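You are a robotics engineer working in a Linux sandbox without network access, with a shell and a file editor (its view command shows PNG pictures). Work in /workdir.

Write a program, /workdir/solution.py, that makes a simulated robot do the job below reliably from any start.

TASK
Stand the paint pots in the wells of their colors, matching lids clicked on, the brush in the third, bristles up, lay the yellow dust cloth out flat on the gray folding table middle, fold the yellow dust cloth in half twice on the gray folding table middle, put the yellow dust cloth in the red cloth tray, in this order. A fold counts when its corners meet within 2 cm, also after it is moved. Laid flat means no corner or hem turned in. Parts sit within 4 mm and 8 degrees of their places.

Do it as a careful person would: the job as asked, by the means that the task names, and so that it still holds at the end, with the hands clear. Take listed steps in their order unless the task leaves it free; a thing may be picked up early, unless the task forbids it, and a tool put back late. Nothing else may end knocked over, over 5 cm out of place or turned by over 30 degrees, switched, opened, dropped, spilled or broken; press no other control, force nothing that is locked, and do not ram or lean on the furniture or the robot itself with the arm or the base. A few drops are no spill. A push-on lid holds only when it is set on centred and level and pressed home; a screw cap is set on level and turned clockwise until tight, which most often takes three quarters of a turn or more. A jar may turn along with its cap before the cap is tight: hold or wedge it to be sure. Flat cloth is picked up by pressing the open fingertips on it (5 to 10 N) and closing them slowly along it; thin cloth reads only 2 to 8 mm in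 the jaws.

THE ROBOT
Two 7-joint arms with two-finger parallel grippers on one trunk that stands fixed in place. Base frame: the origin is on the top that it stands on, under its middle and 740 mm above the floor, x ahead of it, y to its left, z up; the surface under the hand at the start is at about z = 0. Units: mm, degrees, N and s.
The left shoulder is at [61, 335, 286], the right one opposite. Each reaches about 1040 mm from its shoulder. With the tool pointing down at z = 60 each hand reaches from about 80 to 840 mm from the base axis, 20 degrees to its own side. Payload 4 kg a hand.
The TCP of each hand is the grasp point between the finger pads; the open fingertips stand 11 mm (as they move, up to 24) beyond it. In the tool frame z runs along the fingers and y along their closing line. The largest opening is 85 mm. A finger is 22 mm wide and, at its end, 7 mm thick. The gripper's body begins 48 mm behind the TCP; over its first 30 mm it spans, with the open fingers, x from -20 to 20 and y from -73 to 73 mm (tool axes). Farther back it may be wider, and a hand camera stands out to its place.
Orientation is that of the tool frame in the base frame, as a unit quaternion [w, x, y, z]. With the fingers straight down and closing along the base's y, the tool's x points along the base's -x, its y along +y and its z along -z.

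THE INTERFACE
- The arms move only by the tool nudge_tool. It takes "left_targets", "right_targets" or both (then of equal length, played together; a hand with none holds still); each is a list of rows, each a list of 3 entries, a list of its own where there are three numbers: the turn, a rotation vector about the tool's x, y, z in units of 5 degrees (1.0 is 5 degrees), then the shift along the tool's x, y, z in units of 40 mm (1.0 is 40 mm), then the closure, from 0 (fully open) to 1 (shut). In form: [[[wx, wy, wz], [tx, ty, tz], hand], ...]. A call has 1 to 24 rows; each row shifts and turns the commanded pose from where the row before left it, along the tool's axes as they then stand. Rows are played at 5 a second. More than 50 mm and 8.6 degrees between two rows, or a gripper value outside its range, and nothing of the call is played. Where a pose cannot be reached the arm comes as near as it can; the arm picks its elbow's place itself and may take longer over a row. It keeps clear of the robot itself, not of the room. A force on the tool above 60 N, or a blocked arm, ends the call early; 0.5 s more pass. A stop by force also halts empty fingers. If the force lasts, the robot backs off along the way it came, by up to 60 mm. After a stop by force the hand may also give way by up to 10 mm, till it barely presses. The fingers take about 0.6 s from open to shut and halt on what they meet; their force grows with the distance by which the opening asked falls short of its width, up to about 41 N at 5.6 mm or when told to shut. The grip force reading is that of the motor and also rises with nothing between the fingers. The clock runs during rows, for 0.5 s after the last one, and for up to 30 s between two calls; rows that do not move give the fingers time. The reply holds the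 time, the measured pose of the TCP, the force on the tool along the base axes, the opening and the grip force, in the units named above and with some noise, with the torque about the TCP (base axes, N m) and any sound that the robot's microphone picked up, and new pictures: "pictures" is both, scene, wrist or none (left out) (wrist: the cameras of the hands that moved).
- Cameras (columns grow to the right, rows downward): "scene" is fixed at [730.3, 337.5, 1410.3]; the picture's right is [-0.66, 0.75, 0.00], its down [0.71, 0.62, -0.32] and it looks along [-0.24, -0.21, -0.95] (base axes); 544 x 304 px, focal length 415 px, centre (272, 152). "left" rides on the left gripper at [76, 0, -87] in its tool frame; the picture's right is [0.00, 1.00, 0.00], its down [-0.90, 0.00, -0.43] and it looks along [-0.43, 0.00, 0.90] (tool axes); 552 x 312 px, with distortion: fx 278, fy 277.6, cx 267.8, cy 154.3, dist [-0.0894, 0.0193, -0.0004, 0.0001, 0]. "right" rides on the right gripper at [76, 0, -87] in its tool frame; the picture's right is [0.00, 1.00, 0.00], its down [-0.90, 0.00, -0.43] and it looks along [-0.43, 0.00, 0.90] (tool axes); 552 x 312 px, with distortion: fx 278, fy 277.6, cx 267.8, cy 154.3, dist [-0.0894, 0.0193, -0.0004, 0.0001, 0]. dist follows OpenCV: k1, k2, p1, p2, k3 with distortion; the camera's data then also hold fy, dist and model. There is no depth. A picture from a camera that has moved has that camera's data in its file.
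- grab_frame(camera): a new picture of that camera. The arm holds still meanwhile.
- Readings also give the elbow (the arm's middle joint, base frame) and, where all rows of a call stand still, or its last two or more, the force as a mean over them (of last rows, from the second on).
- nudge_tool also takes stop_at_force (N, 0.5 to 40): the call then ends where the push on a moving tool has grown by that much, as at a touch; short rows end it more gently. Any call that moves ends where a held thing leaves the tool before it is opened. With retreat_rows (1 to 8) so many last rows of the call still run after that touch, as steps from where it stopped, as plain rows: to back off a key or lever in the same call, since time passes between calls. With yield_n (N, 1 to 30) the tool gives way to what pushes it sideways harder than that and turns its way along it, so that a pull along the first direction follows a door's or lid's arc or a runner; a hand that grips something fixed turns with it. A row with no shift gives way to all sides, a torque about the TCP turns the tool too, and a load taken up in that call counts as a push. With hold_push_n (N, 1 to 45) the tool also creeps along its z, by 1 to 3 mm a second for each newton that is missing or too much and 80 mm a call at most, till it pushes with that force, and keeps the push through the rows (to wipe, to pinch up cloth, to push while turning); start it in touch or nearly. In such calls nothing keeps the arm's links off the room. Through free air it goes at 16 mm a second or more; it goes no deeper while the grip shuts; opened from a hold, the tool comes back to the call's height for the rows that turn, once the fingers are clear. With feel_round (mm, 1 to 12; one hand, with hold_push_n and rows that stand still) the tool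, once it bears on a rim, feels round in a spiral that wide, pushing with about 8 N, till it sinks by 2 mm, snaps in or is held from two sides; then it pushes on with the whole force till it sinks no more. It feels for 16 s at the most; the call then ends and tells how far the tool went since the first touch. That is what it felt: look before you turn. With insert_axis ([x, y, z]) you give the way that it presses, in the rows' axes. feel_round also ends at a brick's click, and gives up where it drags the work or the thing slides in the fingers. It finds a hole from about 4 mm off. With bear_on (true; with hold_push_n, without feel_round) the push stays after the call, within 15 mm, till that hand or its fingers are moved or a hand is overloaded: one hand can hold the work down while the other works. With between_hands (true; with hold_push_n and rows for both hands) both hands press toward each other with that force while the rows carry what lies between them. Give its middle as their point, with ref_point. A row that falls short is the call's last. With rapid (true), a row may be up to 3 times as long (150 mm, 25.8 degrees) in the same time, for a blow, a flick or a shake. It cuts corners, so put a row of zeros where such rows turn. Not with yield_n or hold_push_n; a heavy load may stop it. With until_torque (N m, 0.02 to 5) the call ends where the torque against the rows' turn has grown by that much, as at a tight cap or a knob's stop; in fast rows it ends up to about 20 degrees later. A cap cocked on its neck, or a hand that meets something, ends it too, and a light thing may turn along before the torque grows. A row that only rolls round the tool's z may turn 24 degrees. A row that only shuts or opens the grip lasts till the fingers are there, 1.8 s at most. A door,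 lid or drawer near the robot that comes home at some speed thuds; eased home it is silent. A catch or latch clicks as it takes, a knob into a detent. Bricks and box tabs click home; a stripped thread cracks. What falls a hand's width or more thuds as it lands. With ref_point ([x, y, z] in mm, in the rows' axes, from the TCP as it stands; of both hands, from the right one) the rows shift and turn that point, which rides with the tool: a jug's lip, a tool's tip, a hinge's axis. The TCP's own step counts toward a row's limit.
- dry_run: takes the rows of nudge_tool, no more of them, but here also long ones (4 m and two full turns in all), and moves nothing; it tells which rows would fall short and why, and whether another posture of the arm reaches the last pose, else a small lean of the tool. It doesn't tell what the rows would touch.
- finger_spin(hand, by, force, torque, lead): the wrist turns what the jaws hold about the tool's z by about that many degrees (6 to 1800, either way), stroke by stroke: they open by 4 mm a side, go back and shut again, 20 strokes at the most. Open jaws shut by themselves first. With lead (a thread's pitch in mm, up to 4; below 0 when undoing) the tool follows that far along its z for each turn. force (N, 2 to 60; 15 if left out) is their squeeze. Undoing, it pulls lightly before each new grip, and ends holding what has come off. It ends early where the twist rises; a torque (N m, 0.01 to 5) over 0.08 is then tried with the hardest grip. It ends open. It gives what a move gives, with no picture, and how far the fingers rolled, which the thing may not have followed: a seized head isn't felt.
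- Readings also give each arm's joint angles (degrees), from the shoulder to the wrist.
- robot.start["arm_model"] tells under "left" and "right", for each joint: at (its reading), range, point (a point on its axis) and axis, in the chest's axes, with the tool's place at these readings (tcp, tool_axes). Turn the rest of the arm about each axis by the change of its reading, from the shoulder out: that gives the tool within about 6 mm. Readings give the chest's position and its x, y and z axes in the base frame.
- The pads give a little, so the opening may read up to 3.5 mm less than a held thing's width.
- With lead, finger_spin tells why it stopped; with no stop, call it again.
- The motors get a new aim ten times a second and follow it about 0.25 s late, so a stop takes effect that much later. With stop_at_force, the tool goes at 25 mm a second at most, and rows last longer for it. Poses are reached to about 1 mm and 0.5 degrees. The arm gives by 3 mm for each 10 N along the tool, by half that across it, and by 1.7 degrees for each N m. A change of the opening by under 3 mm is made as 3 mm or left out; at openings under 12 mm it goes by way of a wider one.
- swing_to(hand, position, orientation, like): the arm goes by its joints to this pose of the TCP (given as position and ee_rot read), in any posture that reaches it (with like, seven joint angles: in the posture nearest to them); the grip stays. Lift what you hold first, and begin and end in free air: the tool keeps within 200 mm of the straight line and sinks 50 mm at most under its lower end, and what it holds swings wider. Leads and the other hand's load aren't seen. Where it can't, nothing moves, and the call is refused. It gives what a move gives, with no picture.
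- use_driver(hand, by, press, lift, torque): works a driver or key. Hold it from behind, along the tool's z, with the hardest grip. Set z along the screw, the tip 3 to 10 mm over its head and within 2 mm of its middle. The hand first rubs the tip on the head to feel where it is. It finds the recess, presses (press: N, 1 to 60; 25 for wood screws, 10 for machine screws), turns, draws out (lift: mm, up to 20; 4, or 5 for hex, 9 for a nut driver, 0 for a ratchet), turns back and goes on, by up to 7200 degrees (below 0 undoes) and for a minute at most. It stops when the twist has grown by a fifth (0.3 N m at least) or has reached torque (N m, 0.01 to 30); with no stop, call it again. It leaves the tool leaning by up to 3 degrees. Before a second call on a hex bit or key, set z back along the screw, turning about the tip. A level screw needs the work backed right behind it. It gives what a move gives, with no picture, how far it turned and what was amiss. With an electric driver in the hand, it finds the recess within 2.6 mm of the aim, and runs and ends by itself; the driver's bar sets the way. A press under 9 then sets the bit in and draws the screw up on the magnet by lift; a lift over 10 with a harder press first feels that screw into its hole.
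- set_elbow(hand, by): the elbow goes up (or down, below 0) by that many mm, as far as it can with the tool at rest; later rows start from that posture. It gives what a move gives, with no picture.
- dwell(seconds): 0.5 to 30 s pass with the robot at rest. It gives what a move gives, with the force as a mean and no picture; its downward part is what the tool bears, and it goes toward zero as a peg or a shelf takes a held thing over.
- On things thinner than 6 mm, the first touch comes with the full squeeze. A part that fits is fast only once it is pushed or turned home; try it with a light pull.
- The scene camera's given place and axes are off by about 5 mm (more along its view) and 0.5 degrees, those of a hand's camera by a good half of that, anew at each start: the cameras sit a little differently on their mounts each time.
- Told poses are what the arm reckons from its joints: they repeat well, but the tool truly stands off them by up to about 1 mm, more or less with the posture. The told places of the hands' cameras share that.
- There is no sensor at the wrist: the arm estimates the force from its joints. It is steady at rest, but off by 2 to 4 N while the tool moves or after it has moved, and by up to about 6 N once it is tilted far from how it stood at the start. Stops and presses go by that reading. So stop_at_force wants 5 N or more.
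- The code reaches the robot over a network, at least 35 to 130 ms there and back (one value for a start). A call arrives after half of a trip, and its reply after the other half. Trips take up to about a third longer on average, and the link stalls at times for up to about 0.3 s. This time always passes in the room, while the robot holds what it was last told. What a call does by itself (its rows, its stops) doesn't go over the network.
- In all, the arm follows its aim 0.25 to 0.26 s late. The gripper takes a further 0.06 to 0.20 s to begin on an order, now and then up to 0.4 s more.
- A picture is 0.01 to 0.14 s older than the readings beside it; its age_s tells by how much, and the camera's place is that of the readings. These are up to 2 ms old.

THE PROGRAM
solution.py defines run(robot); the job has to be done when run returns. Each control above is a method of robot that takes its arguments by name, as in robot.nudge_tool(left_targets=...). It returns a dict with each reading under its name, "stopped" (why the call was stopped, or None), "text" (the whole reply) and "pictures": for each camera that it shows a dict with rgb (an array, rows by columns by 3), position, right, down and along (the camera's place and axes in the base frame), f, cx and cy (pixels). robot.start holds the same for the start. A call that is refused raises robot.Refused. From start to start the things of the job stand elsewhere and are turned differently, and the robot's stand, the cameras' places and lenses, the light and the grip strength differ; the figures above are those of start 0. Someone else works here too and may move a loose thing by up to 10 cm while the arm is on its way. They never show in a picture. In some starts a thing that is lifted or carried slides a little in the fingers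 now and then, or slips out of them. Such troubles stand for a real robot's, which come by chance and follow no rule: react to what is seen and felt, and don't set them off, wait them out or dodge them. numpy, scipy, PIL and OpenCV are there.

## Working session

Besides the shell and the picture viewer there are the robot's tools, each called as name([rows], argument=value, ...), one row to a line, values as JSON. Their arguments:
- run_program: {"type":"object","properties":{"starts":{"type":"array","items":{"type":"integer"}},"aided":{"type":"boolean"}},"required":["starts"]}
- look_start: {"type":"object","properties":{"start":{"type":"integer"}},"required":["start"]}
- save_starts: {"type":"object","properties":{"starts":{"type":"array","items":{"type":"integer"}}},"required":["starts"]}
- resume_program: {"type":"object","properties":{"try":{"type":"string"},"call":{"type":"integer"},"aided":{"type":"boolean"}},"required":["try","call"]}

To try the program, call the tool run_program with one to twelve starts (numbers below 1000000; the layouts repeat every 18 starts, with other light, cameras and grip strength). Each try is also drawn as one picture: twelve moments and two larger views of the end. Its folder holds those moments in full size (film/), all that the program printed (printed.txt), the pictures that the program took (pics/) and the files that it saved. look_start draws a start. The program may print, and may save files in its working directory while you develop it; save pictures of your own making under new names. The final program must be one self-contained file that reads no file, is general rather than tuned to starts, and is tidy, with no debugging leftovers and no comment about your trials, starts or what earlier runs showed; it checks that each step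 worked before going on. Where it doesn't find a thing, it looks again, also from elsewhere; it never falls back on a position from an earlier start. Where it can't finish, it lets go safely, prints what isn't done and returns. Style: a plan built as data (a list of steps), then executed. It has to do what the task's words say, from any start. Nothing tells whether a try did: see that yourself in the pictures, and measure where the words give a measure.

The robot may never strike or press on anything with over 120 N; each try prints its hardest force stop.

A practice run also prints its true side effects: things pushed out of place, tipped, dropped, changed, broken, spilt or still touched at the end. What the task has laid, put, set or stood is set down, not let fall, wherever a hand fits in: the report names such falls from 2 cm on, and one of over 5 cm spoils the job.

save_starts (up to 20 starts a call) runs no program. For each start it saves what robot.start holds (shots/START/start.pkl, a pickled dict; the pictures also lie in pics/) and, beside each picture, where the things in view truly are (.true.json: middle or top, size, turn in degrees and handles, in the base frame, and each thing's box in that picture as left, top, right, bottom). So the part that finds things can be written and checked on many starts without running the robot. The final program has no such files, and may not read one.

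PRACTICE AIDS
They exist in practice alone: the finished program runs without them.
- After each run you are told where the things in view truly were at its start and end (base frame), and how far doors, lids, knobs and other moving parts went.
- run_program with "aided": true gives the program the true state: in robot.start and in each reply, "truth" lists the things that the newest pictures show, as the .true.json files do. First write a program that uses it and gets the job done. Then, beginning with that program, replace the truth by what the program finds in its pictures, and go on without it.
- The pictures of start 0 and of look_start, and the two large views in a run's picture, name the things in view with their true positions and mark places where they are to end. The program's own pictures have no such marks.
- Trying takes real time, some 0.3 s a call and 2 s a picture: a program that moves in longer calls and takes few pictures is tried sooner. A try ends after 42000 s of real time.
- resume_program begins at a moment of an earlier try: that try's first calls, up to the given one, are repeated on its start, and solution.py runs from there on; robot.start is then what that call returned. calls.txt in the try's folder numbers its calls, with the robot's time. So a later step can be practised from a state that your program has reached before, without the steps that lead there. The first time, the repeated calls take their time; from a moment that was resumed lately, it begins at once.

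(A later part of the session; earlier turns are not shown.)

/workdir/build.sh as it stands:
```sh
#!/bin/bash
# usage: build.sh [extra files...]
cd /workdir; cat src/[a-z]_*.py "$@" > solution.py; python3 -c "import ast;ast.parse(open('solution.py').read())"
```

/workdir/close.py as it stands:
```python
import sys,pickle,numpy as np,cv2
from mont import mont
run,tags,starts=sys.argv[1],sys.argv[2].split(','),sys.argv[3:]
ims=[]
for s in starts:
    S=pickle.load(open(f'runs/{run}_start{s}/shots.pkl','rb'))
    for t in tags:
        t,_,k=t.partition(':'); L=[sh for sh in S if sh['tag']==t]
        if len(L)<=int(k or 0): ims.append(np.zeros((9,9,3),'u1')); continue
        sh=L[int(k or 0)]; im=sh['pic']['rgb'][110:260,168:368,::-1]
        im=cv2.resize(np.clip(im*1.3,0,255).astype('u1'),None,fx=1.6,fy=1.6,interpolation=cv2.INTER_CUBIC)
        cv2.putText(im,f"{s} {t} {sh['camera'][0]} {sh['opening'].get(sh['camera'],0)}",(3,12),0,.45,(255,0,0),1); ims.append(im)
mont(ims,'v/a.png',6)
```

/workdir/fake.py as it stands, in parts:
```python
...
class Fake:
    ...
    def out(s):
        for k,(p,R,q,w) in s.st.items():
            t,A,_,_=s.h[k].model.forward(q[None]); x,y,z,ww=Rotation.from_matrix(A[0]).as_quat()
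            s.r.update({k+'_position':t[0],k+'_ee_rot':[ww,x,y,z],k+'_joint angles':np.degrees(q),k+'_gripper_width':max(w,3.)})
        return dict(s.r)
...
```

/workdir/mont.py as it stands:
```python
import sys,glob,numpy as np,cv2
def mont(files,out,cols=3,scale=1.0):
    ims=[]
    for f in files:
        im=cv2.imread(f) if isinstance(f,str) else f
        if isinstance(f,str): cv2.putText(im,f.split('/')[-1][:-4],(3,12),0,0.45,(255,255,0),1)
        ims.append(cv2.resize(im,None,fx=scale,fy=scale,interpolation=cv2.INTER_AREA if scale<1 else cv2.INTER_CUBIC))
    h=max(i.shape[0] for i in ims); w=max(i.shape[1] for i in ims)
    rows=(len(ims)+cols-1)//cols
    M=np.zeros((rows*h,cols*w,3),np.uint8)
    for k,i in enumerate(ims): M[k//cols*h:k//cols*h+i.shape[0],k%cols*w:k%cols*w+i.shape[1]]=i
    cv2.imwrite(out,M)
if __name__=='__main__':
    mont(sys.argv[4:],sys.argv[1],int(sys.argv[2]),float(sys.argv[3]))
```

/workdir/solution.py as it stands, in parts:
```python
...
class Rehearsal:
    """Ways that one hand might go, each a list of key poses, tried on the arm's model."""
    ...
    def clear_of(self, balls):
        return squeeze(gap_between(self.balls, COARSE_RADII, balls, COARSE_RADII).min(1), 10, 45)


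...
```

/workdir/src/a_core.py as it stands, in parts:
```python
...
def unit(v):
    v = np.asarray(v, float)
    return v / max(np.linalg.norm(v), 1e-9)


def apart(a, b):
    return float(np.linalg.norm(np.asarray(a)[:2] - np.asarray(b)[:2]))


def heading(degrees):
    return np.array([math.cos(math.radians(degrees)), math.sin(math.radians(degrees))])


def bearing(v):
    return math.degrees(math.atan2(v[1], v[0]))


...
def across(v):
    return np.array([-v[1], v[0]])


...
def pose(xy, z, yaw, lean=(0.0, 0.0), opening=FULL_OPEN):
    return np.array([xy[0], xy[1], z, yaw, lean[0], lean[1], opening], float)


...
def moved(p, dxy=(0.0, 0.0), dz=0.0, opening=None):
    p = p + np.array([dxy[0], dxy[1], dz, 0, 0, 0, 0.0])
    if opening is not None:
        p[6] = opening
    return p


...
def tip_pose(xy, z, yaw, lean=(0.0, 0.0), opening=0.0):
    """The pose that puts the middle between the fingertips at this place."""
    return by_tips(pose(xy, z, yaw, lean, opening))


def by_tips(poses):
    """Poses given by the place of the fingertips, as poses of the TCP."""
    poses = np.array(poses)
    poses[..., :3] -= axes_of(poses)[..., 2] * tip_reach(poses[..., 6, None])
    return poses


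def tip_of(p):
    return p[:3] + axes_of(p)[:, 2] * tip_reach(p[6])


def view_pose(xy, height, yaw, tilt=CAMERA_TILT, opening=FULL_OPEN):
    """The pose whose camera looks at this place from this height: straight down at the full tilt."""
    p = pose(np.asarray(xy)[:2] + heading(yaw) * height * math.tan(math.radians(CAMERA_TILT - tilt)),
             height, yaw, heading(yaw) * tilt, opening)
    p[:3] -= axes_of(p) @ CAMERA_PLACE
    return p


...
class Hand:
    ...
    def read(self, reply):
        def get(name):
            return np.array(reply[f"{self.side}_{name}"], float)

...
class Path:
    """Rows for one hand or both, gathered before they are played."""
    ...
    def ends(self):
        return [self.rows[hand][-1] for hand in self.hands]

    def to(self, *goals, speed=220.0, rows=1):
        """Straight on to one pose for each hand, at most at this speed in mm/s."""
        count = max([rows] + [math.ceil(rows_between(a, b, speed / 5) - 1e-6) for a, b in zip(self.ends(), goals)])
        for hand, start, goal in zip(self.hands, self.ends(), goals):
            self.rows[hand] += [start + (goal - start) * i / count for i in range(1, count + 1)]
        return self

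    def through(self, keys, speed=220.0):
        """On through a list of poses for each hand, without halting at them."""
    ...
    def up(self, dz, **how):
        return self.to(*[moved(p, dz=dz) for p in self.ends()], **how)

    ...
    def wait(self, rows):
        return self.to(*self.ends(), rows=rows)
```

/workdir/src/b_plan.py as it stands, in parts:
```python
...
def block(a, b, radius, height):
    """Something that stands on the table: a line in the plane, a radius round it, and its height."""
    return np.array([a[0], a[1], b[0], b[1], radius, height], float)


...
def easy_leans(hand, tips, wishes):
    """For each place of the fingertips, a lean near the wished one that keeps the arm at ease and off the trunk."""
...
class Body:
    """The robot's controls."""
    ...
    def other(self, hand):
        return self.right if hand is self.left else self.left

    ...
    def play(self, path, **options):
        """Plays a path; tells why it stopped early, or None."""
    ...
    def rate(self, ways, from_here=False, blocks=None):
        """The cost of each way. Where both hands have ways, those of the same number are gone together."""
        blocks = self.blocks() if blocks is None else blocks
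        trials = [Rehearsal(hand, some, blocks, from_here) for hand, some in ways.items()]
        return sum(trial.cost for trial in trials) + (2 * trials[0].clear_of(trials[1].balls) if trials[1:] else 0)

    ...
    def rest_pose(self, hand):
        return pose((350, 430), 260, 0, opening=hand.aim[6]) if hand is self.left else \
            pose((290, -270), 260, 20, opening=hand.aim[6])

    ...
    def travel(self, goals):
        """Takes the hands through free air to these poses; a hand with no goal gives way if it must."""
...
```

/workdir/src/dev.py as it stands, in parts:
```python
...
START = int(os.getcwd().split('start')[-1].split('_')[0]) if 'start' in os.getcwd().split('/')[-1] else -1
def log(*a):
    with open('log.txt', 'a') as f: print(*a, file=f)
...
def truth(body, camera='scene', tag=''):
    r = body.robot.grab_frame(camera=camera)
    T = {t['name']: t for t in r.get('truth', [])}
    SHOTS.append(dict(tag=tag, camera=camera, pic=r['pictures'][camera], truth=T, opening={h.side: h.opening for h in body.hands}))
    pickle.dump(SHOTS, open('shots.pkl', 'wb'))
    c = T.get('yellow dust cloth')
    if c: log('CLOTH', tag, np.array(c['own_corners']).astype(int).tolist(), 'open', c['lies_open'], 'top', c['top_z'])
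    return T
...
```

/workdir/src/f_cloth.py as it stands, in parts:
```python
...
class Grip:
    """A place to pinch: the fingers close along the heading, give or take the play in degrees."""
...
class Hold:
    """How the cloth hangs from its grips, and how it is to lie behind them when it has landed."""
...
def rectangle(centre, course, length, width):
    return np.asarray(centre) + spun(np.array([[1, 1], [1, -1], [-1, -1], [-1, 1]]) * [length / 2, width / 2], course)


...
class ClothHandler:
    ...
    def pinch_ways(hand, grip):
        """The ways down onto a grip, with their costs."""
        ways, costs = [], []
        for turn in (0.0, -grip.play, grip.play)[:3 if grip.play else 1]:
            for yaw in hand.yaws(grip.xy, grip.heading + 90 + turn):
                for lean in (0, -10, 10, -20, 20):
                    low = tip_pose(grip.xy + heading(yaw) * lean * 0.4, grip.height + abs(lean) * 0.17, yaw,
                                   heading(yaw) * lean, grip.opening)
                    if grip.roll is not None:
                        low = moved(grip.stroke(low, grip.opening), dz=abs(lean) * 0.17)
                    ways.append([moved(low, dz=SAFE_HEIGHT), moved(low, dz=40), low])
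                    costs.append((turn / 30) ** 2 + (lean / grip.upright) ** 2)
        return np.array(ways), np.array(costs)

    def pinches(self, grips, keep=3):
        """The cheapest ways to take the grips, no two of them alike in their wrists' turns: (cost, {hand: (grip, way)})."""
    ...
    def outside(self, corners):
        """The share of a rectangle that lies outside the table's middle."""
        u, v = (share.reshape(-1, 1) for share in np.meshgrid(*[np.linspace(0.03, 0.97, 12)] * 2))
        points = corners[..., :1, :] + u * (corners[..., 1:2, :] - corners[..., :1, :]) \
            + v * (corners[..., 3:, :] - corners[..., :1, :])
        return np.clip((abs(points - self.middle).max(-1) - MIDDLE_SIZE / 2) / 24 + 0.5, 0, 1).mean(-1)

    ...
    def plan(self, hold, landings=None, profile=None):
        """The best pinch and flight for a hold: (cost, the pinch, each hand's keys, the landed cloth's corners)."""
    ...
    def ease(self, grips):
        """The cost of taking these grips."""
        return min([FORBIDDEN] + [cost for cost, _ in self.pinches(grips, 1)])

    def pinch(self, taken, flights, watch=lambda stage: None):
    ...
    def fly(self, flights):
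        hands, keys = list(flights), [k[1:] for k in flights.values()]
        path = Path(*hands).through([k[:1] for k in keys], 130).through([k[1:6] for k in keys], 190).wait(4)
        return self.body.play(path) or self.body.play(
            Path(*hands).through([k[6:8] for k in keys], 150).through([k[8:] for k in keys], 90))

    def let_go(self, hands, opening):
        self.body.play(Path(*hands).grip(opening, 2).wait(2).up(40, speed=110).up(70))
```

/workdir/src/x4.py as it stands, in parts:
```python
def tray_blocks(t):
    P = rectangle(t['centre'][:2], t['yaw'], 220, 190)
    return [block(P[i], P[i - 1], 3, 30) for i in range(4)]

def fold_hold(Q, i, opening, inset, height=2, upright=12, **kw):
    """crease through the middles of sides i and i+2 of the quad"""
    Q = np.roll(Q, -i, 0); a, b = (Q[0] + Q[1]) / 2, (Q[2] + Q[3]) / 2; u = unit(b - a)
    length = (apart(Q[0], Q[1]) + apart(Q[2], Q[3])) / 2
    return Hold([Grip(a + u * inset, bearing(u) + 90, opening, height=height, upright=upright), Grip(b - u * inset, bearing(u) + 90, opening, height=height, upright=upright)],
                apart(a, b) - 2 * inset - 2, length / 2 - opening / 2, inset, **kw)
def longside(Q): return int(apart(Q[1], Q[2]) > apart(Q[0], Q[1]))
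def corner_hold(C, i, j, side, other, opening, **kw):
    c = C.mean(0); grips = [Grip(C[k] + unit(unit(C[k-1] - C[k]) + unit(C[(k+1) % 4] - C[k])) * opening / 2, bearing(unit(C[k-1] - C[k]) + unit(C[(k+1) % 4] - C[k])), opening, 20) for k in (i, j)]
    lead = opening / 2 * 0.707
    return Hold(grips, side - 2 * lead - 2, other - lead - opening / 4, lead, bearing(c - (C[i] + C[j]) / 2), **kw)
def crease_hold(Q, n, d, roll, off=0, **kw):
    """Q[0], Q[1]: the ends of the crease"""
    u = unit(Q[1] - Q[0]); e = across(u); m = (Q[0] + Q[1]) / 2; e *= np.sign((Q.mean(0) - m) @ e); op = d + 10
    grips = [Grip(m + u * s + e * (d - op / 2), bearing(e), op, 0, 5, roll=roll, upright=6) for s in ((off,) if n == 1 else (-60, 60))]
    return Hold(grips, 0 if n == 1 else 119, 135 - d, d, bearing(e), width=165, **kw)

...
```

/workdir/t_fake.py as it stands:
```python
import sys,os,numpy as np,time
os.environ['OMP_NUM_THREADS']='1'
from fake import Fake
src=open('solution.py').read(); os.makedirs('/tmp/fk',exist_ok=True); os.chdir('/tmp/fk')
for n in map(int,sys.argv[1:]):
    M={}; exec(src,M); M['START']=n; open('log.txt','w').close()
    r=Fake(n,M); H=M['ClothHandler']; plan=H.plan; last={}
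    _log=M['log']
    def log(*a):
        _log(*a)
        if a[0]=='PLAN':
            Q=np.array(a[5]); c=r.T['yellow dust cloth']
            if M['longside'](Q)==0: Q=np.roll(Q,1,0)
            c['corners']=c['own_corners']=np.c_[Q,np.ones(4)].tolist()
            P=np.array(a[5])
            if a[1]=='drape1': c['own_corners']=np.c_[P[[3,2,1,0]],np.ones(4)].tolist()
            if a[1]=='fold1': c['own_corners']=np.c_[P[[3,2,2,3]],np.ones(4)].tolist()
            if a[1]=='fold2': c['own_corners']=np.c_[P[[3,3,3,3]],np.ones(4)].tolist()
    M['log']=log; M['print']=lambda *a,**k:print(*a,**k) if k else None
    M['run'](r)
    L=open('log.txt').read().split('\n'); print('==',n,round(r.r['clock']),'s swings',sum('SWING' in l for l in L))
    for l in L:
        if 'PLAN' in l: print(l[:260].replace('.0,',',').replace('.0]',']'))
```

View /workdir/v/a.png

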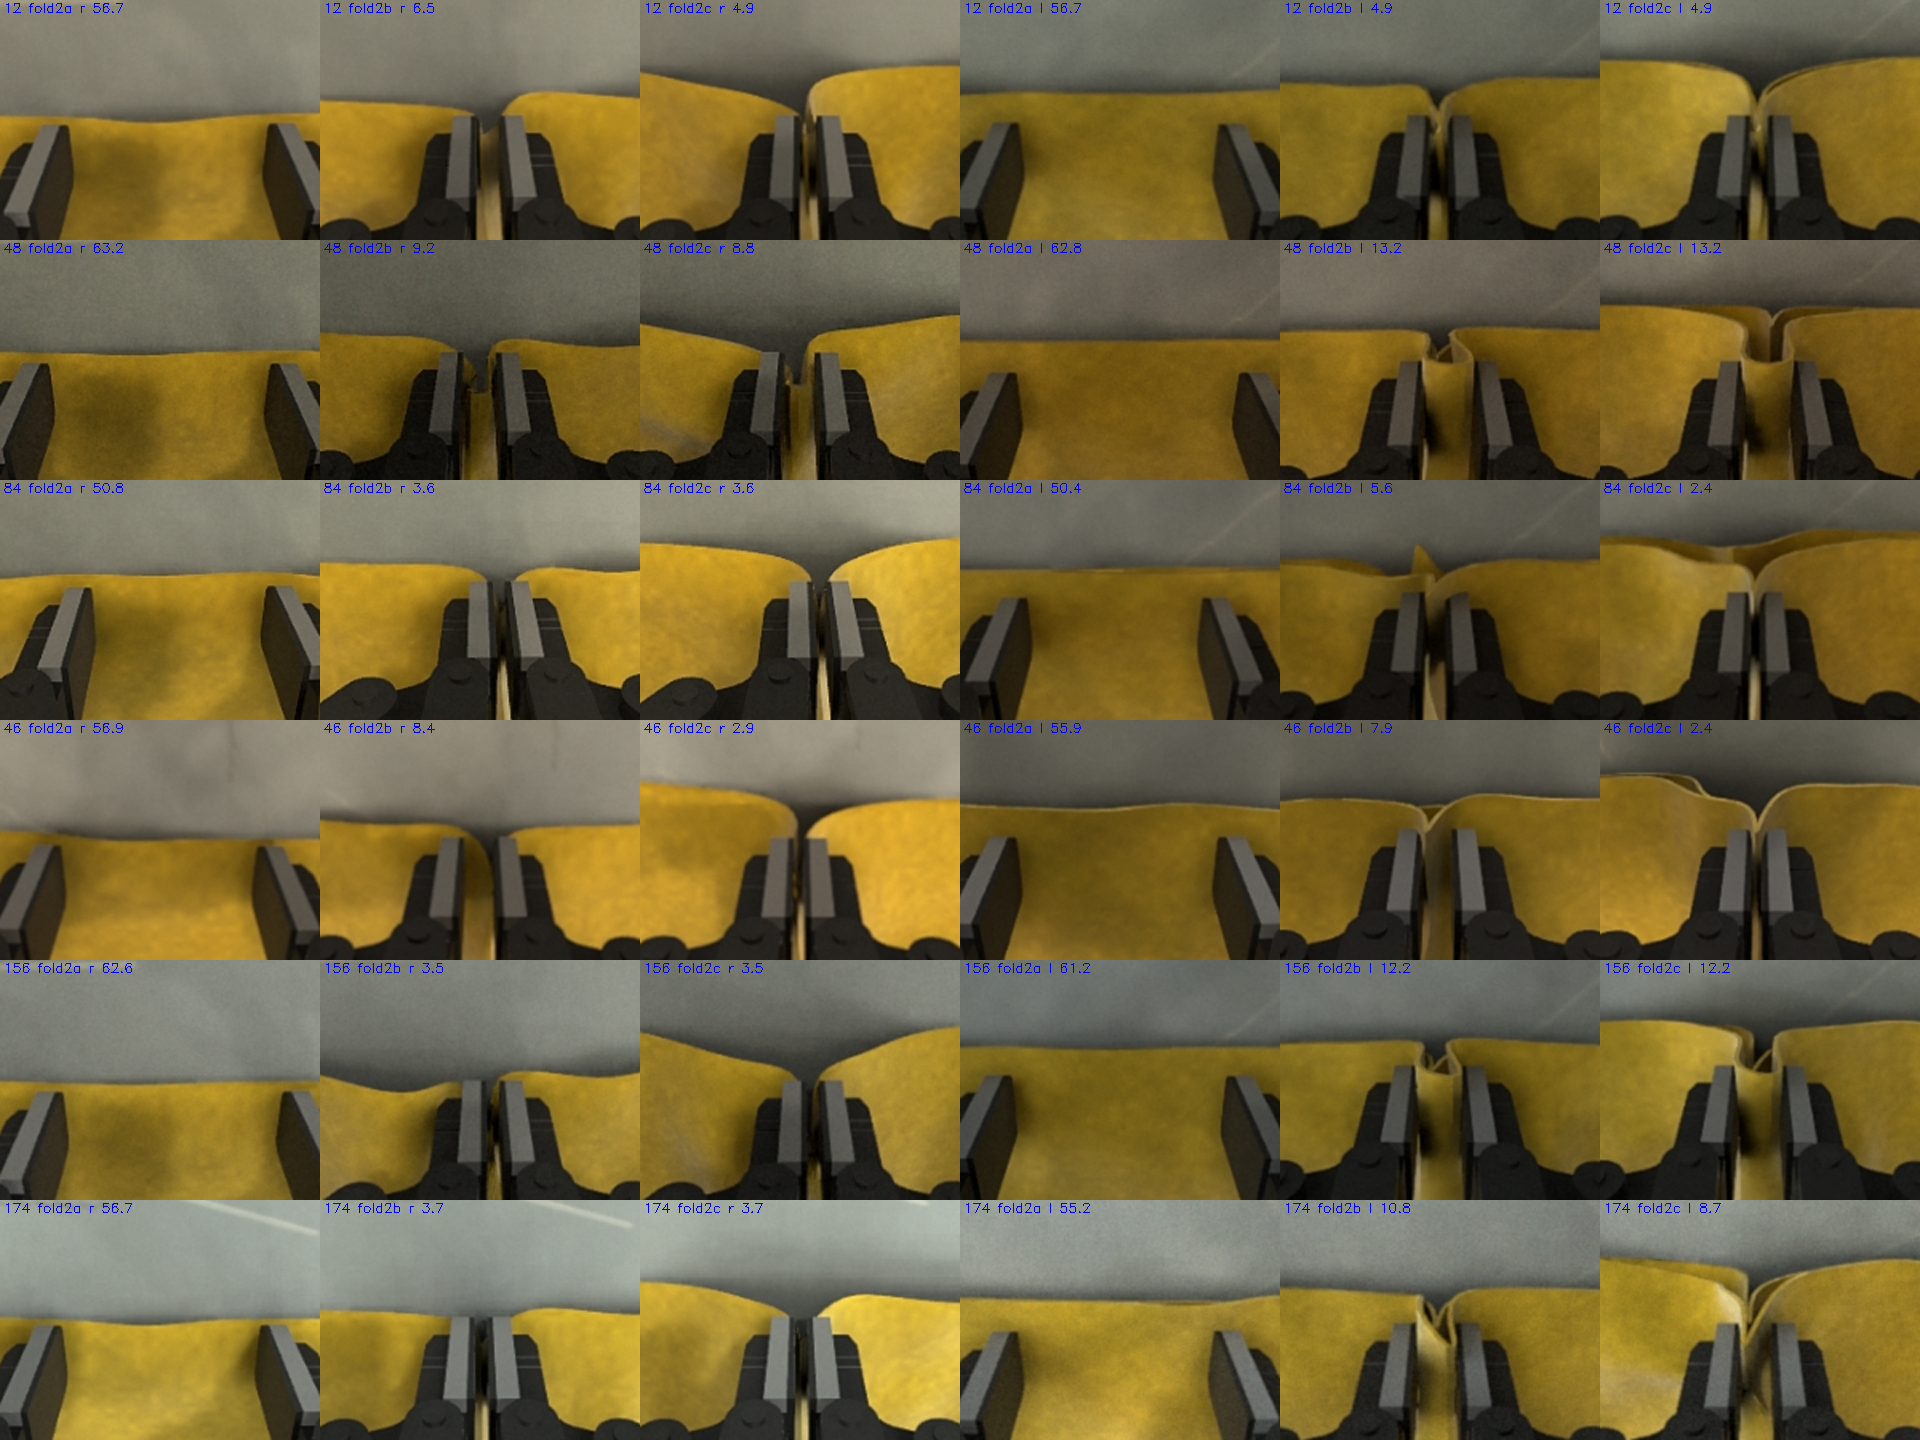

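```bash
cd /workdir
python3 - <<'E'
import re,numpy as np,ast
np.set_printoptions(precision=0,suppress=True,linewidth=200)
for s in [12,30,48,66,84,102,120,138]:
    L=open(f'runs/010_start{s}/log.txt').read().split('\n')
    p=[l for l in L if l.startswith('PLAN fold2')][0]
    e=np.array(list(map(float,re.search(r" e \[(.*?)\]",p).group(1).split()))); d=np.array(list(map(float,re.search(r" d \[(.*?)\]",p).group(1).split())))
    print(s,[l for l in L if l.startswith('VARIANT')][0],[l for l in L if l.startswith('GRIP fold2')][0],p[p.index('end'):])
    seen=set()
    for l in L:
        m=re.match(r'CLOTH (fold1|fold2[abchmo]?) (\[\[.*\]\])',l)
        if m and m.group(1) not in seen:
            seen.add(m.group(1)); C=np.array(ast.literal_eval(m.group(2)),float)
            if m.group(1)=='fold1': k=np.argsort(C[:,:2]@e); O=C[k[2:]].mean(0)[:2]; k=np.r_[sorted(k[:2],key=lambda i:C[i,2]),sorted(k[2:],key=lambda i:C[i,2])]
            if m.group(1) in('fold1','fold2c','fold2h','fold2o','fold2'): print('   ',m.group(1).ljust(7),*[str(np.r_[(C[i,:2]-O)@e,(C[i,:2]-O)@d,C[i,2]].round().astype(int).tolist()) for i in k])
E
python3 close.py 010 fold2c:0,fold2c:1,fold2h:0,fold2h:1,fold2o,traya 12 48 84 102 120 138
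```

```text
12 VARIANT A A 0 GRIP fold2 [2.7, 2.4] end 0 e [-0.9  0.5] d [0.5 0.9] ['right', 'left']
    fold1   [-285, -6, 4] [-280, -7, 4] [-2, 1, 1] [2, -1, 2]
    fold2c  [-269, 7, 34] [-272, 9, 31] [-26, -3, 1] [-21, -4, 2]
    fold2h  [-25, 22, 26] [-23, 25, 23] [-25, -3, 1] [-18, -6, 3]
    fold2o  [-20, 32, 34] [-16, 27, 31] [-25, -3, 1] [-18, -7, 2]
    fold2   [1, 3, 12] [5, 5, 15] [-25, -4, 1] [-19, -8, 3]
30 VARIANT B B 0 GRIP fold2 [4.1, 3.2] end 1 e [0.3 1. ] d [ 1.  -0.3] ['right', 'left']
    fold1   [-290, 11, 2] [-284, 8, 3] [-2, 2, 3] [2, -2, 6]
    fold2c  [-260, 42, 36] [-256, 37, 28] [-3, 1, 4] [-1, -2, 6]
    fold2h  [-18, 30, 26] [-22, 27, 18] [9, 3, 1] [11, 0, 3]
    fold2o  [-5, 23, 22] [-15, 26, 28] [9, 3, 3] [11, 0, 5]
    fold2   [0, 16, 7] [2, 9, 17] [9, 3, 1] [11, 0, 3]
48 VARIANT C C 0 GRIP fold2 [2.8, 2.4] end 0 e [-0.9  0.5] d [0.5 0.9] ['right', 'left']
    fold1   [-286, -6, 4] [-281, -8, 4] [-3, 0, 1] [3, 0, 2]
    fold2c  [-277, 15, 30] [-276, 12, 28] [-22, -1, 1] [-18, -1, 2]
    fold2h  [-19, 28, 22] [-22, 27, 19] [-13, 0, 1] [1, 1, 1]
    fold2o  [-13, 22, 25] [-11, 28, 28] [-13, 1, 1] [1, 2, 2]
    fold2   [2, 24, 20] [21, 25, 15] [-13, 1, 1] [1, 1, 3]
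66 VARIANT D D 0 GRIP fold2 [3.2, 2.9] end 1 e [0.3 1. ] d [ 1.  -0.3] ['right', 'left']
    fold1   [-288, 9, 3] [-285, 7, 4] [-1, 4, 2] [1, -4, 5]
    fold2c  [-258, 38, 24] [-255, 35, 24] [-2, 5, 3] [0, -2, 5]
    fold2h  [-21, 27, 15] [-24, 25, 15] [-2, 4, 1] [0, -2, 3]
    fold2o  [-18, 23, 8] [-21, 22, 20] [-2, 4, 1] [0, -2, 3]
    fold2   [-18, 23, 8] [-14, 16, 19] [-2, 4, 1] [0, -2, 3]
84 VARIANT A B 1 GRIP fold2 [1.5, 2.4] end 0 e [-0.9  0.5] d [0.5 0.9] ['right', 'left']
    fold1   [-287, 0, 2] [-280, -3, 2] [-3, 1, 1] [3, -1, 2]
    fold2c  [-296, 18, 3] [-277, 20, 18] [-24, 7, 1] [-22, 4, 2]
    fold2h  [-130, 48, 24] [-14, 32, 13] [-23, 6, 1] [-20, 2, 2]
    fold2o  [-135, 48, 18] [4, 31, 14] [-23, 6, 1] [-20, 2, 2]
    fold2   [-2, 10, 11] [6, 28, 15] [-23, 6, 1] [-20, 2, 2]
102 VARIANT B C 1 GRIP fold2 [3.5, 2.3] end 1 e [0.3 1. ] d [ 1.  -0.3] ['right', 'left']
    fold1   [-288, 12, 3] [-284, 10, 4] [-2, 3, 2] [2, -3, 5]
    fold2c  [-258, 42, 33] [-254, 38, 29] [-4, 4, 3] [0, -2, 5]
    fold2h  [-19, 29, 25] [-23, 26, 19] [-3, 3, 1] [-1, -4, 3]
    fold2o  [-14, 48, 28] [-17, 25, 25] [-3, 2, 2] [0, -4, 4]
    fold2   [-3, 7, 10] [1, 5, 16] [-3, 2, 1] [0, -4, 3]
120 VARIANT C D 1 GRIP fold2 [2.4, 2.4] end 0 e [-0.9  0.5] d [0.5 0.9] ['right', 'left']
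    fold1   [-285, -4, 4] [-281, -6, 4] [-3, 0, 1] [3, 0, 2]
    fold2c  [-271, 12, 25] [-270, 10, 26] [-15, 2, 1] [-11, 0, 2]
    fold2h  [-23, 23, 20] [-25, 21, 21] [-10, 3, 1] [-3, 2, 2]
    fold2o  [-10, 17, 20] [-18, 20, 24] [-10, 4, 1] [-2, 2, 2]
    fold2   [-7, 14, 16] [-4, 11, 16] [-10, 4, 1] [-2, 2, 3]
138 VARIANT D A 1 GRIP fold2 [4.0, 2.8] end 1 e [0.3 1. ] d [ 1.  -0.3] ['right', 'left']
    fold1   [-289, 8, 3] [-285, 5, 4] [-1, 4, 2] [1, -4, 4]
    fold2c  [-259, 35, 26] [-255, 32, 32] [-3, 4, 2] [-1, -4, 5]
    fold2h  [-23, 25, 18] [-26, 21, 24] [-4, 4, 1] [-2, -4, 3]
    fold2o  [-15, 18, 17] [-17, 16, 16] [-4, 4, 1] [-2, -2, 2]
    fold2   [-15, 18, 18] [-16, 15, 17] [-4, 4, 1] [-2, -2, 2]
```

View /workdir/v/a.png

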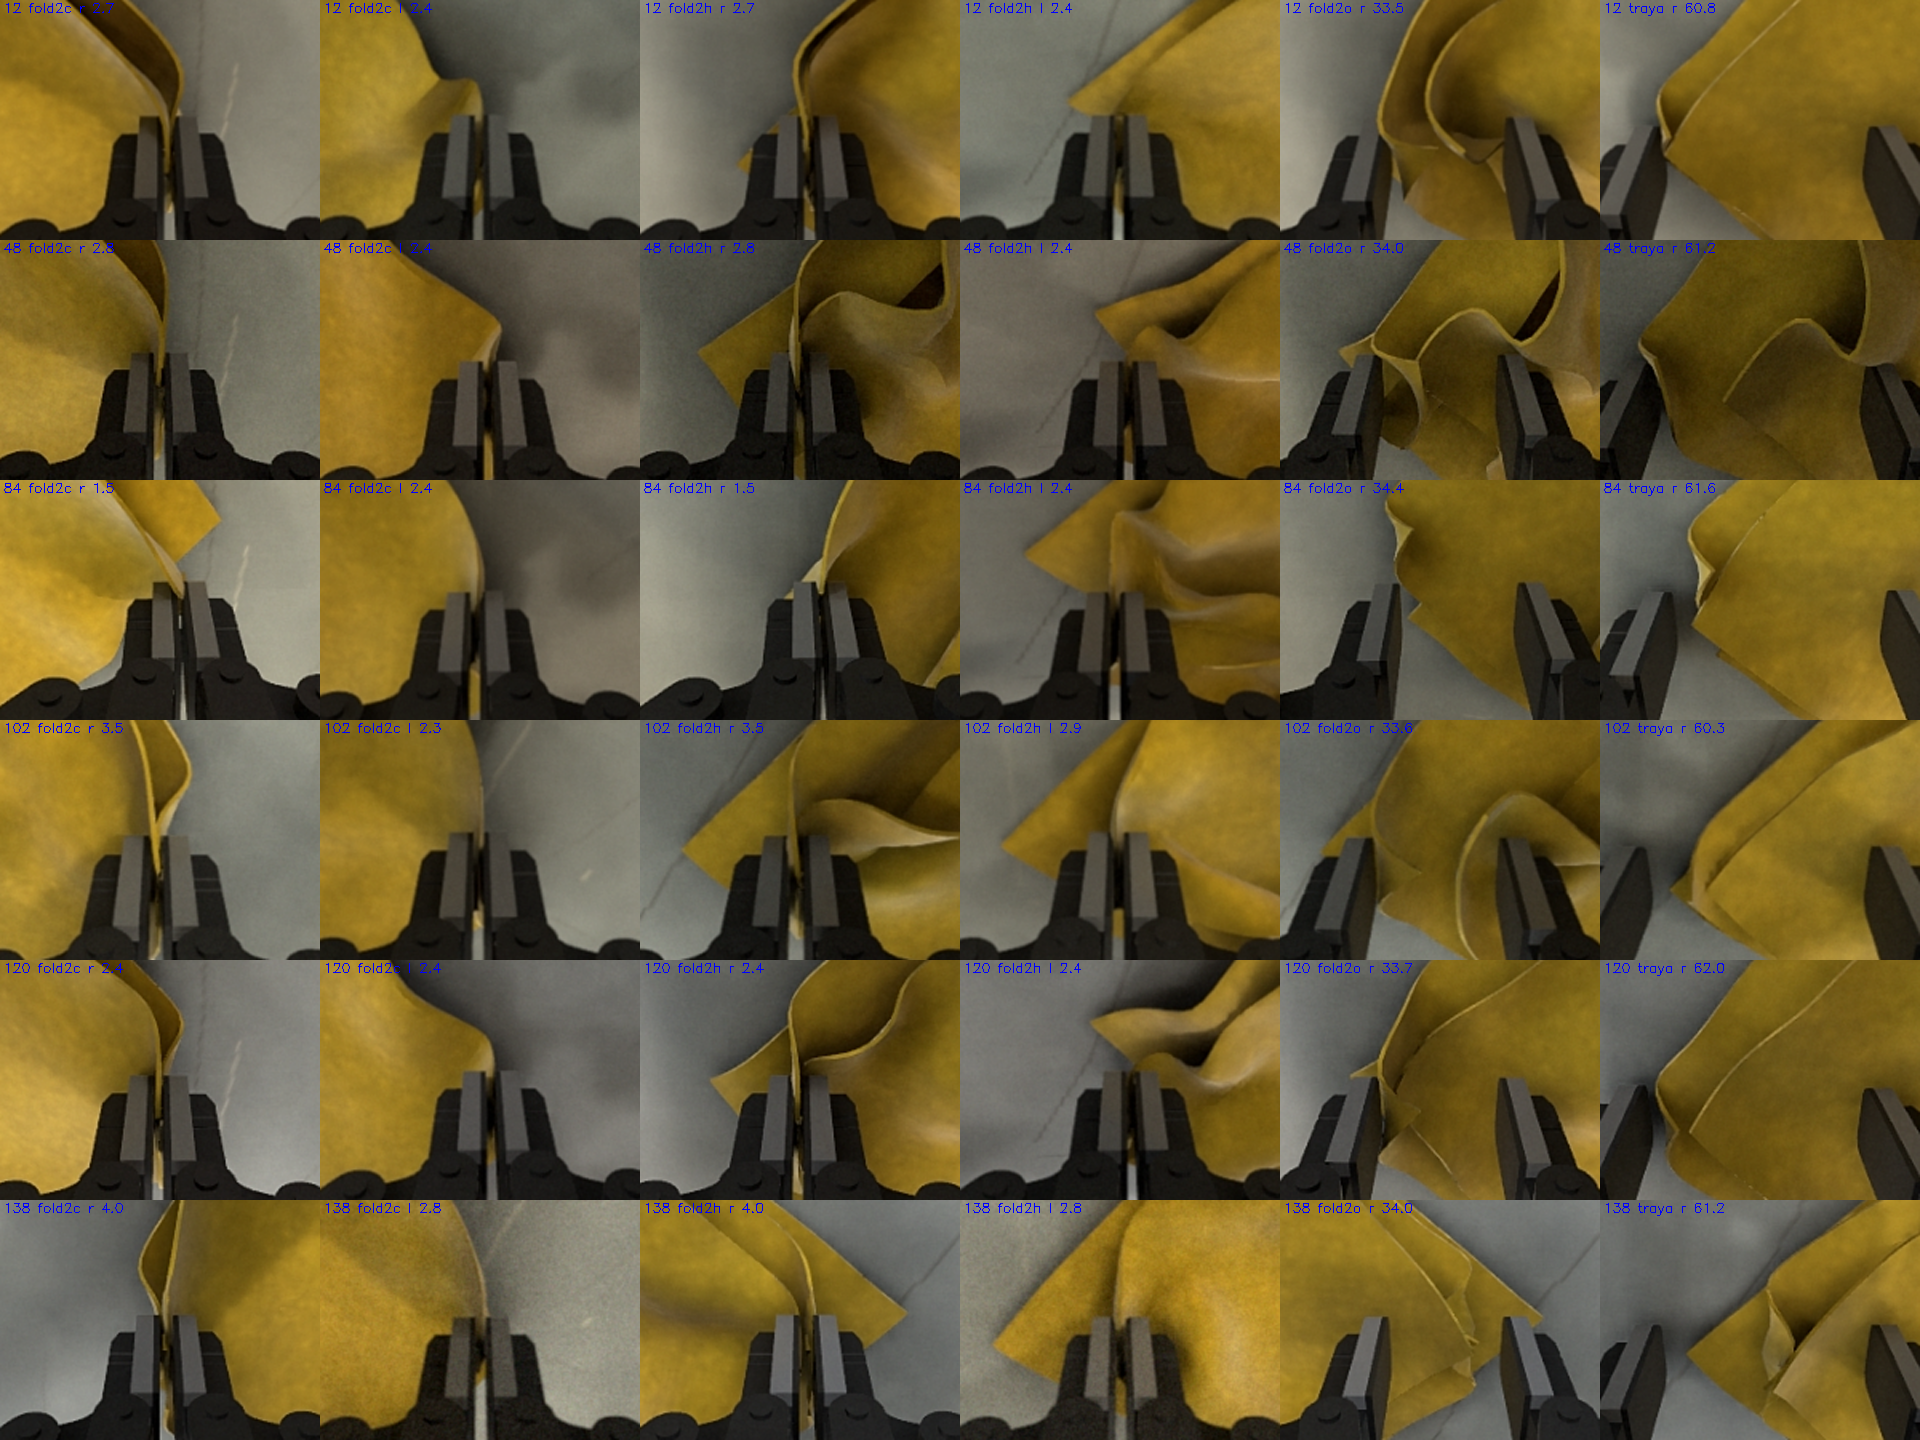

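```bash
cd /workdir && sed -i 's/for lean in (0, -10, 10, -20, 20):/for lean in (0, -4, 4, -10, 10, -20, 20):/' src/f_cloth.py && python3 - <<'E'
s=open('src/x4.py').read()
head=s[:s.index('def crease_hold')]
body='''def edge_grips(Q, d, inset, height, roll=25):
    """Q[0], Q[1]: the ends of the edge"""
    u = unit(Q[1] - Q[0]); e = across(u); e *= np.sign((Q.mean(0) - Q[0]) @ e); op = d + 10
    return [Grip(p + e * (d - op / 2), bearing(e), op, 0, height, roll=roll, upright=6) for p in (Q[0] + u * inset, Q[1] - u * inset)]
def crease_hold(Q, d, **kw):
    g = edge_grips(Q, d, 18, 5)
    return Hold(g, apart(g[0].xy, g[1].xy) - 1, 135 - d, d, g[0].heading, width=165, **kw)
def turn_over(H, Q, d, lean, over):
    """Q[0], Q[1] go onto Q[3], Q[2]"""
    grips = edge_grips(Q, d, 14, 2.5); e = heading(grips[0].heading); u = unit(Q[1] - Q[0]); best = (1000,)
    for cost, taken in H.pinches(grips):
        fl = {}
        for h, (g, w) in taken.items():
            i = int(g is grips[1]); goal = Q[3 - i] + u * 14 * (1 - 2 * i) - e * (d - over)
            keys = np.array([pose(g.held + (goal - g.held) * f, z, w[-1, 3], opening=0) for f, z in ((.12, 36), (.32, 68), (.55, 80), (.78, 58), (.94, 30), (1, 22), (1.2, 50))])
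            keys[:, 4:6] = easy_leans(h, keys[:, :3], np.outer([.15, -.1, -.45, -.8, -1, -1, -1], e * lean) + u * (1 - 2 * i) * 3)
            fl[h] = np.vstack([w[-1:], by_tips(keys)])
        best = min(best, (cost + H.body.rate({h: k[None] for h, k in fl.items()})[0], taken, fl, e), key=lambda o: o[0])
    return best

def run(robot):
    b = Body(robot); L, R = b.hands
    T = {t['name']: t for t in robot.start['truth']}
    C = np.array(T['yellow dust cloth']['own_corners'])[:, :2]
    mid = np.array(T['pot holder']['centre'][:2]) - (400, 34); tray = T['red cloth tray']; tc = np.array(tray['centre'][:2])
    b.blocks = lambda: tray_blocks(tray) + [block(mid + (400, 30), mid + (460, 30), 27, 67), block(mid + (340, 30), mid + (340, 30), 12, 95), block(mid + (345, 34), mid + (455, 34), 45, 22)]
    H = ClothHandler(b, mid)
    V = [12, 28, 48, 46, 84, 64, 120, 138, 156, 174, 192, 210].index(START)
    d2, rel, d4 = (24, 30, 44)[V % 3], V % 4, (30, 40)[V // 6]
    log('VARIANT', d2, rel, d4)
    def see(hand, tag):
        for cam in (hand.side, 'scene', b.other(hand).side):
            c = truth(b, cam, tag).get('yellow dust cloth')
            if c: return np.array(c['own_corners'])[:, :2], np.array(c['corners'])[:, :2]
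    def look(tag, at, hand=L):
        yaw = 50 if hand is L else -20
        b.travel({hand: view_pose(at + heading(yaw) * -30, 330, yaw), b.other(hand): b.rest_pose(b.other(hand))})
        return see(hand, tag)
    def take(taken, flights, tag, watch):
        H.pinch(taken, flights, lambda s: [truth(b, h.side, tag + s) for h in taken if watch]); log('GRIP', tag, [h.opening for h in taken])
    def do(holds, tag, watch=False, opening=44, **kw):
        plans = [(p, h) for h in holds for p in [H.plan(h, **kw)] if p]
        if not plans: log('NO PLAN', tag); return None
        (cost, taken, flights, shape), hold = min(plans, key=lambda p: p[0][0])
        log('PLAN', tag, round(cost, 1), 'cpu', 0, shape.round().tolist(), 'out', H.outside(shape).round(2), {h.side: w[-1].round().tolist() for h, (g, w) in taken.items()})
        take(taken, flights, tag, watch)
        H.fly(flights)
        if watch: [truth(b, h.side, tag + 'h') for h in taken]
        H.let_go(list(taken), opening)
        return shape
    def result(tag, C, f):
        D = C - C.mean(0)
        log('RES', tag, 'spread', round(max(apart(p, q) for p in C for q in C)), 'along', (D @ f).round(), 'side', (D @ across(f)).round())
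    def first(Q, m):
        return np.roll(Q, -int(np.argmin([apart((Q[i] + Q[(i + 1) % 4]) / 2, m) for i in range(4)])), 0)
    def to_tray(P):
        hold = crease_hold(P, d4, release=(20, -30)); rows, shapes = [], []
        for k in range(4):
            course = tray['yaw'] + 90 * k; centre = tc + heading(course) * (8, -2)[k % 2]
            rows.append((k % 2 * 0.5, *(centre + heading(course) * (67.5 - d4)), course)); shapes.append(rectangle(centre, course, 135, 165))
        D = hold.drop
        return hold, dict(landings=(np.array(rows), np.array(shapes)), profile=np.array([(0, D + 45), (40, D + 2), (D / 2 + 50, D / 2 + 4), (D + 16, 34), (D + 38, 4)]))
    lean = (40, 40, 40, 25)[rel]
    def second(S):
        options = []
        for Q in (np.roll(S, -i, 0) for i in range(4)):
            if apart(Q[0], Q[1]) < 220:
                o = turn_over(H, Q, d2, lean, 0); P = np.array([(Q[0] + Q[3]) / 2, (Q[1] + Q[2]) / 2, Q[2], Q[3]])
                if o[0] < 50:
                    hold, kw = to_tray(P); p = H.plan(hold, **kw)
                    options.append((o[0] + (p[0] if p else 30), *o[1:], P))
        return min(options, key=lambda o: o[0]) if options else (100,)
    f1 = lambda Q: fold_hold(Q, longside(Q), 40, 12, release=(18, -35), bias=2, after=lambda Q: second(Q)[0])
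    b.travel({L: b.rest_pose(L), R: b.rest_pose(R)})
    shape = do([corner_hold(C, 3, 2, 270, 330, 40, release=(18, 0), after=lambda Q: H.ease(f1(Q).grips))], 'drape1')
    C, Q = see(L, 'flat1')
    u = unit(C[3] + C[2] - C[0] - C[1]); F = np.array([C[0], C[1], C[1] + u * 329, C[0] + u * 329])
    if min(apart(C[0], C[3]), apart(C[1], C[2])) < 300: F = np.array([C[3] - u * 325, C[2] - u * 325, C[2] + u * 4, C[3] + u * 4])
    shape = do([f1(F)], 'fold1')
    if shape is None: return
    C, Q = see(L, 'fold1'); log('RES fold1', (C[3] - C[0]).round(), (C[2] - C[1]).round())
    K = [(C[0] + C[3]) / 2, (C[1] + C[2]) / 2]; w = unit(across(K[1] - K[0])); w *= np.sign((Q.mean(0) - K[0]) @ w)
    depth = min(166, ((Q - K[0]) @ w).max())
    o = second(np.array([K[0], K[0] + w * depth, K[1] + w * depth, K[1]]))
    if o[0] >= 100: log('NO PLAN fold2'); return
    c, taken, fl, e, P = o; hands = list(taken)
    log('PLAN', 'fold2', round(c, 1), 'cpu', 0, P.round().tolist(), 'e', e, {h.side: k[-2].round().tolist() for h, k in fl.items()})
    take(taken, fl, 'fold2', True)
    b.play(Path(*hands).through([fl[h][1:5] for h in hands], 110).through([fl[h][5:7] for h in hands], 70).wait(1)); [truth(b, h.side, 'fold2h') for h in hands]
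    op = (44, 44, 20, 44)[rel]; s = math.sin(math.radians(lean))
    b.play(Path(*hands).to(*[moved(h.aim, dz=max(0, (op / 2 + 7) * s - 11), opening=op) for h in hands], rows=3).wait(2)); [truth(b, h.side, 'fold2o') for h in hands]
    p = Path(*hands)
    if rel in (1, 3):
        tips = [tip_of(h.aim) for h in hands]
        p.to(*[tip_pose(t[:2] + e * 14, 15, h.aim[3], h.aim[4:6] * 0.1, op) for h, t in zip(hands, tips)], speed=70)
        p.to(*[moved(q, e * (d2 + 12)) for q in p.ends()], speed=70)
    else:
        p.to(*[moved(h.aim, e * (d2 + 5), 15) for h in hands], speed=70)
    b.play(p.up(40, speed=110).up(70))
    C, Q = look('fold2', P.mean(0)); result('fold2', C, e)
    hold, kw = to_tray(first(Q, (P[0] + P[1]) / 2))
    shape = do([hold], 'tray', True, 30, **kw)
    if shape is None: return
    C, Q = look('tray', tc, R); result('tray', C, unit(shape[3] - shape[0]))
'''
open('src/x5.py','w').write(head+body)
E
./build.sh src/dev.py src/x5.py && time python3 t_fake.py 12 28
```

```text
== 12 46 s swings 0
PLAN drape1 0.3 cpu 0 [[404, -90], [136, -90], [136, 230], [404, 230]] out 0.0 {'right': [384, 2, 24, 69, 0, 0, 40], 'left': [194, -30, 24, -43, 0, -0, 40]}
PLAN fold1 50.1 cpu 0 [[404, 99], [174, -34], [96, 101], [326, 234]] out 0.0 {'right': [148, 66, 24, -0, 0, -0, 40], 'left': [392, 66, 24, -0, 0, -0, 40]}
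NO PLAN fold2
== 28 73 s swings 0
PLAN drape1 0.3 cpu 0 [[458, 82], [268, -108], [42, 118], [232, 308]] out 0.01 {'left': [390, 26, 24, 79, 0, 0, 40], 'right': [208, -15, 24, -26, 0, -0, 40]}
PLAN fold1 33.3 cpu 0 [[136, 54], [269, 285], [404, 206], [271, -25]] out 0.0 {'right': [167, 10, 24, 45, 0, 0, 40], 'left': [340, 183, 24, 45, 0, 0, 40]}
PLAN fold2 32.8 cpu 0 [[338, 90], [202, 169], [268, 284], [404, 206]] e [0.5 0.9] {'left': [385, 199, 41, -30, -21, -30, 0], 'right': [270, 254, 45, 150, -12, -8, 0]}
NO PLAN tray
real	0m9.118s
user	0m8.289s
sys	0m0.852s
```

```bash
cd /workdir && cat > /tmp/st.py <<'E'
import sys,os,numpy as np
sys.path.insert(0,'/workdir'); os.chdir('/workdir')
from fake import Fake
M={}; exec(open('solution.py').read(),M); globals().update(M)
def setup(n):
    r=Fake(n,M); b=Body(r); T=r.T; mid=np.array(T['pot holder']['centre'][:2])-(400,34); tray=T['red cloth tray']
    b.blocks=lambda: tray_blocks(tray) + [block(mid + (400, 30), mid + (460, 30), 27, 67), block(mid + (340, 30), mid + (340, 30), 12, 95), block(mid + (345, 34), mid + (455, 34), 45, 22)]
    return b,ClothHandler(b,mid),mid,tray
def why(b,fl):
    t=[Rehearsal(h,k[None],b.blocks()) for h,k in fl.items()]
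    return [{k:round(float(v[0]),1) for k,v in x.parts.items() if v[0]>.3} for x in t], t[0].clear_of(t[1].balls).round(1) if t[1:] else 0
E
cat > /tmp/s1.py <<'E'
exec(open('/tmp/st.py').read())
b,H,mid,tray=setup(12)
for c in ((270,100),(280,0),(230,50)):
  for a in range(-180,180,30):
    Q=rectangle(c,a+180,270,165); grips=edge_grips(Q,30,14,2.5); out=[]
    rate=b.rate
    def rr(w): 
        v=rate(w); out.append((round(float(v[0]),1),[int(k[0,0,3]) for k in w.values()],why(b,{h:k[0] for h,k in w.items()}))); return v
    b.rate=rr; o=turn_over(H,Q,30,40,0); b.rate=rate
    print(c,a,round(o[0],1),min(out,key=lambda o:o[0]) if out else None)
E
python3 /tmp/s1.py
```

```text
(270, 100) -180 1000 (1035.1, [-90, -90], ([{'joints': 111.1, 'trunk': 0.9}, {'joints': 195.3, 'trunk': 0.7}], array([363.5])))
(270, 100) -150 570.8 (566.1, [-60, -60], ([{'joints': 0.4, 'trunk': 100.0}, {'joints': 0.8, 'trunk': 0.9}], array([232.])))
(270, 100) -120 637.9 (635.9, [150, -30], ([{'trunk': 0.6}, {}], array([317.6])))
(270, 100) -90 621.6 (617.4, [180, 0], ([{}, {}], array([308.6])))
(270, 100) -60 224.3 (213.1, [209, 29], ([{'joints': 213.0}, {}], array([0.])))
(270, 100) -30 1000 None
(270, 100) 0 1000 None
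(270, 100) 30 1000 None
(270, 100) 60 281.6 (276.4, [-30, -30], ([{}, {'trunk': 0.5}], array([138.])))
(270, 100) 90 390.6 (389.7, [0, 180], ([{}, {'trunk': 0.5}], array([194.6])))
(270, 100) 120 724.9 (721.3, [30, -150], ([{}, {'joints': 0.6, 'trunk': 0.5}], array([360.1])))
(270, 100) 150 607.4 (602.7, [59, 59], ([{'joints': 1.3}, {'trunk': 259.8}], array([170.8])))
(280, 0) -180 812.7 (808.1, [90, 90], ([{'joints': 201.6}, {'joints': 0.5}], array([302.7])))
(280, 0) -150 1000 None
(280, 0) -120 376.9 (371.6, [-30, -30], ([{'joints': 0.6}, {}], array([185.4])))
(280, 0) -90 295.5 (292.6, [-180, 0], ([{'joints': 0.9}, {}], array([145.8])))
(280, 0) -60 284.2 (278.8, [30, 29], ([{'joints': 0.6}, {}], array([139.1])))
(280, 0) -30 1000 None
(280, 0) 0 1000 None
(280, 0) 30 1000 None
(280, 0) 60 284.2 (278.8, [-30, -30], ([{}, {'joints': 0.5}], array([139.1])))
(280, 0) 90 298.3 (295.4, [0, 180], ([{}, {'joints': 0.8}], array([147.3])))
(280, 0) 120 377.9 (372.6, [29, 30], ([{}, {'joints': 0.6}], array([185.9])))
(280, 0) 150 1000 (1031.7, [59, -120], ([{'joints': 0.8, 'things': 3.0}, {'joints': 295.3, 'trunk': 0.7}], array([365.9])))
(230, 50) -180 1000 (1074.9, [-90, -89], ([{'joints': 105.4, 'trunk': 224.3}, {'joints': 179.8, 'trunk': 197.2}], array([184.1])))
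(230, 50) -150 689.8 (684.8, [-60, -60], ([{'joints': 0.8, 'trunk': 216.0}, {'joints': 1.6}], array([233.2])))
(230, 50) -120 619.8 (617.4, [-30, -30], ([{'joints': 0.3, 'trunk': 0.6}, {}], array([308.2])))
(230, 50) -90 659.5 (657.6, [0, 0], ([{'joints': 0.3}, {}], array([328.6])))
(230, 50) -60 246.6 (234.7, [209, 29], ([{'joints': 231.8, 'trunk': 0.9}, {'joints': 0.6}], array([0.7])))
(230, 50) -30 1000 None
(230, 50) 0 1000 None
(230, 50) 30 1000 None
(230, 50) 60 1000 None
(230, 50) 90 572.6 (571.2, [0, 180], ([{}, {'joints': 0.8, 'trunk': 0.7}], array([284.7])))
(230, 50) 120 502.3 (500.8, [30, 210], ([{'joints': 0.4}, {'joints': 0.7, 'trunk': 104.8}], array([197.5])))
(230, 50) 150 903.6 (898.9, [60, 59], ([{'joints': 1.7}, {'trunk': 203.0}], array([347.1])))
```

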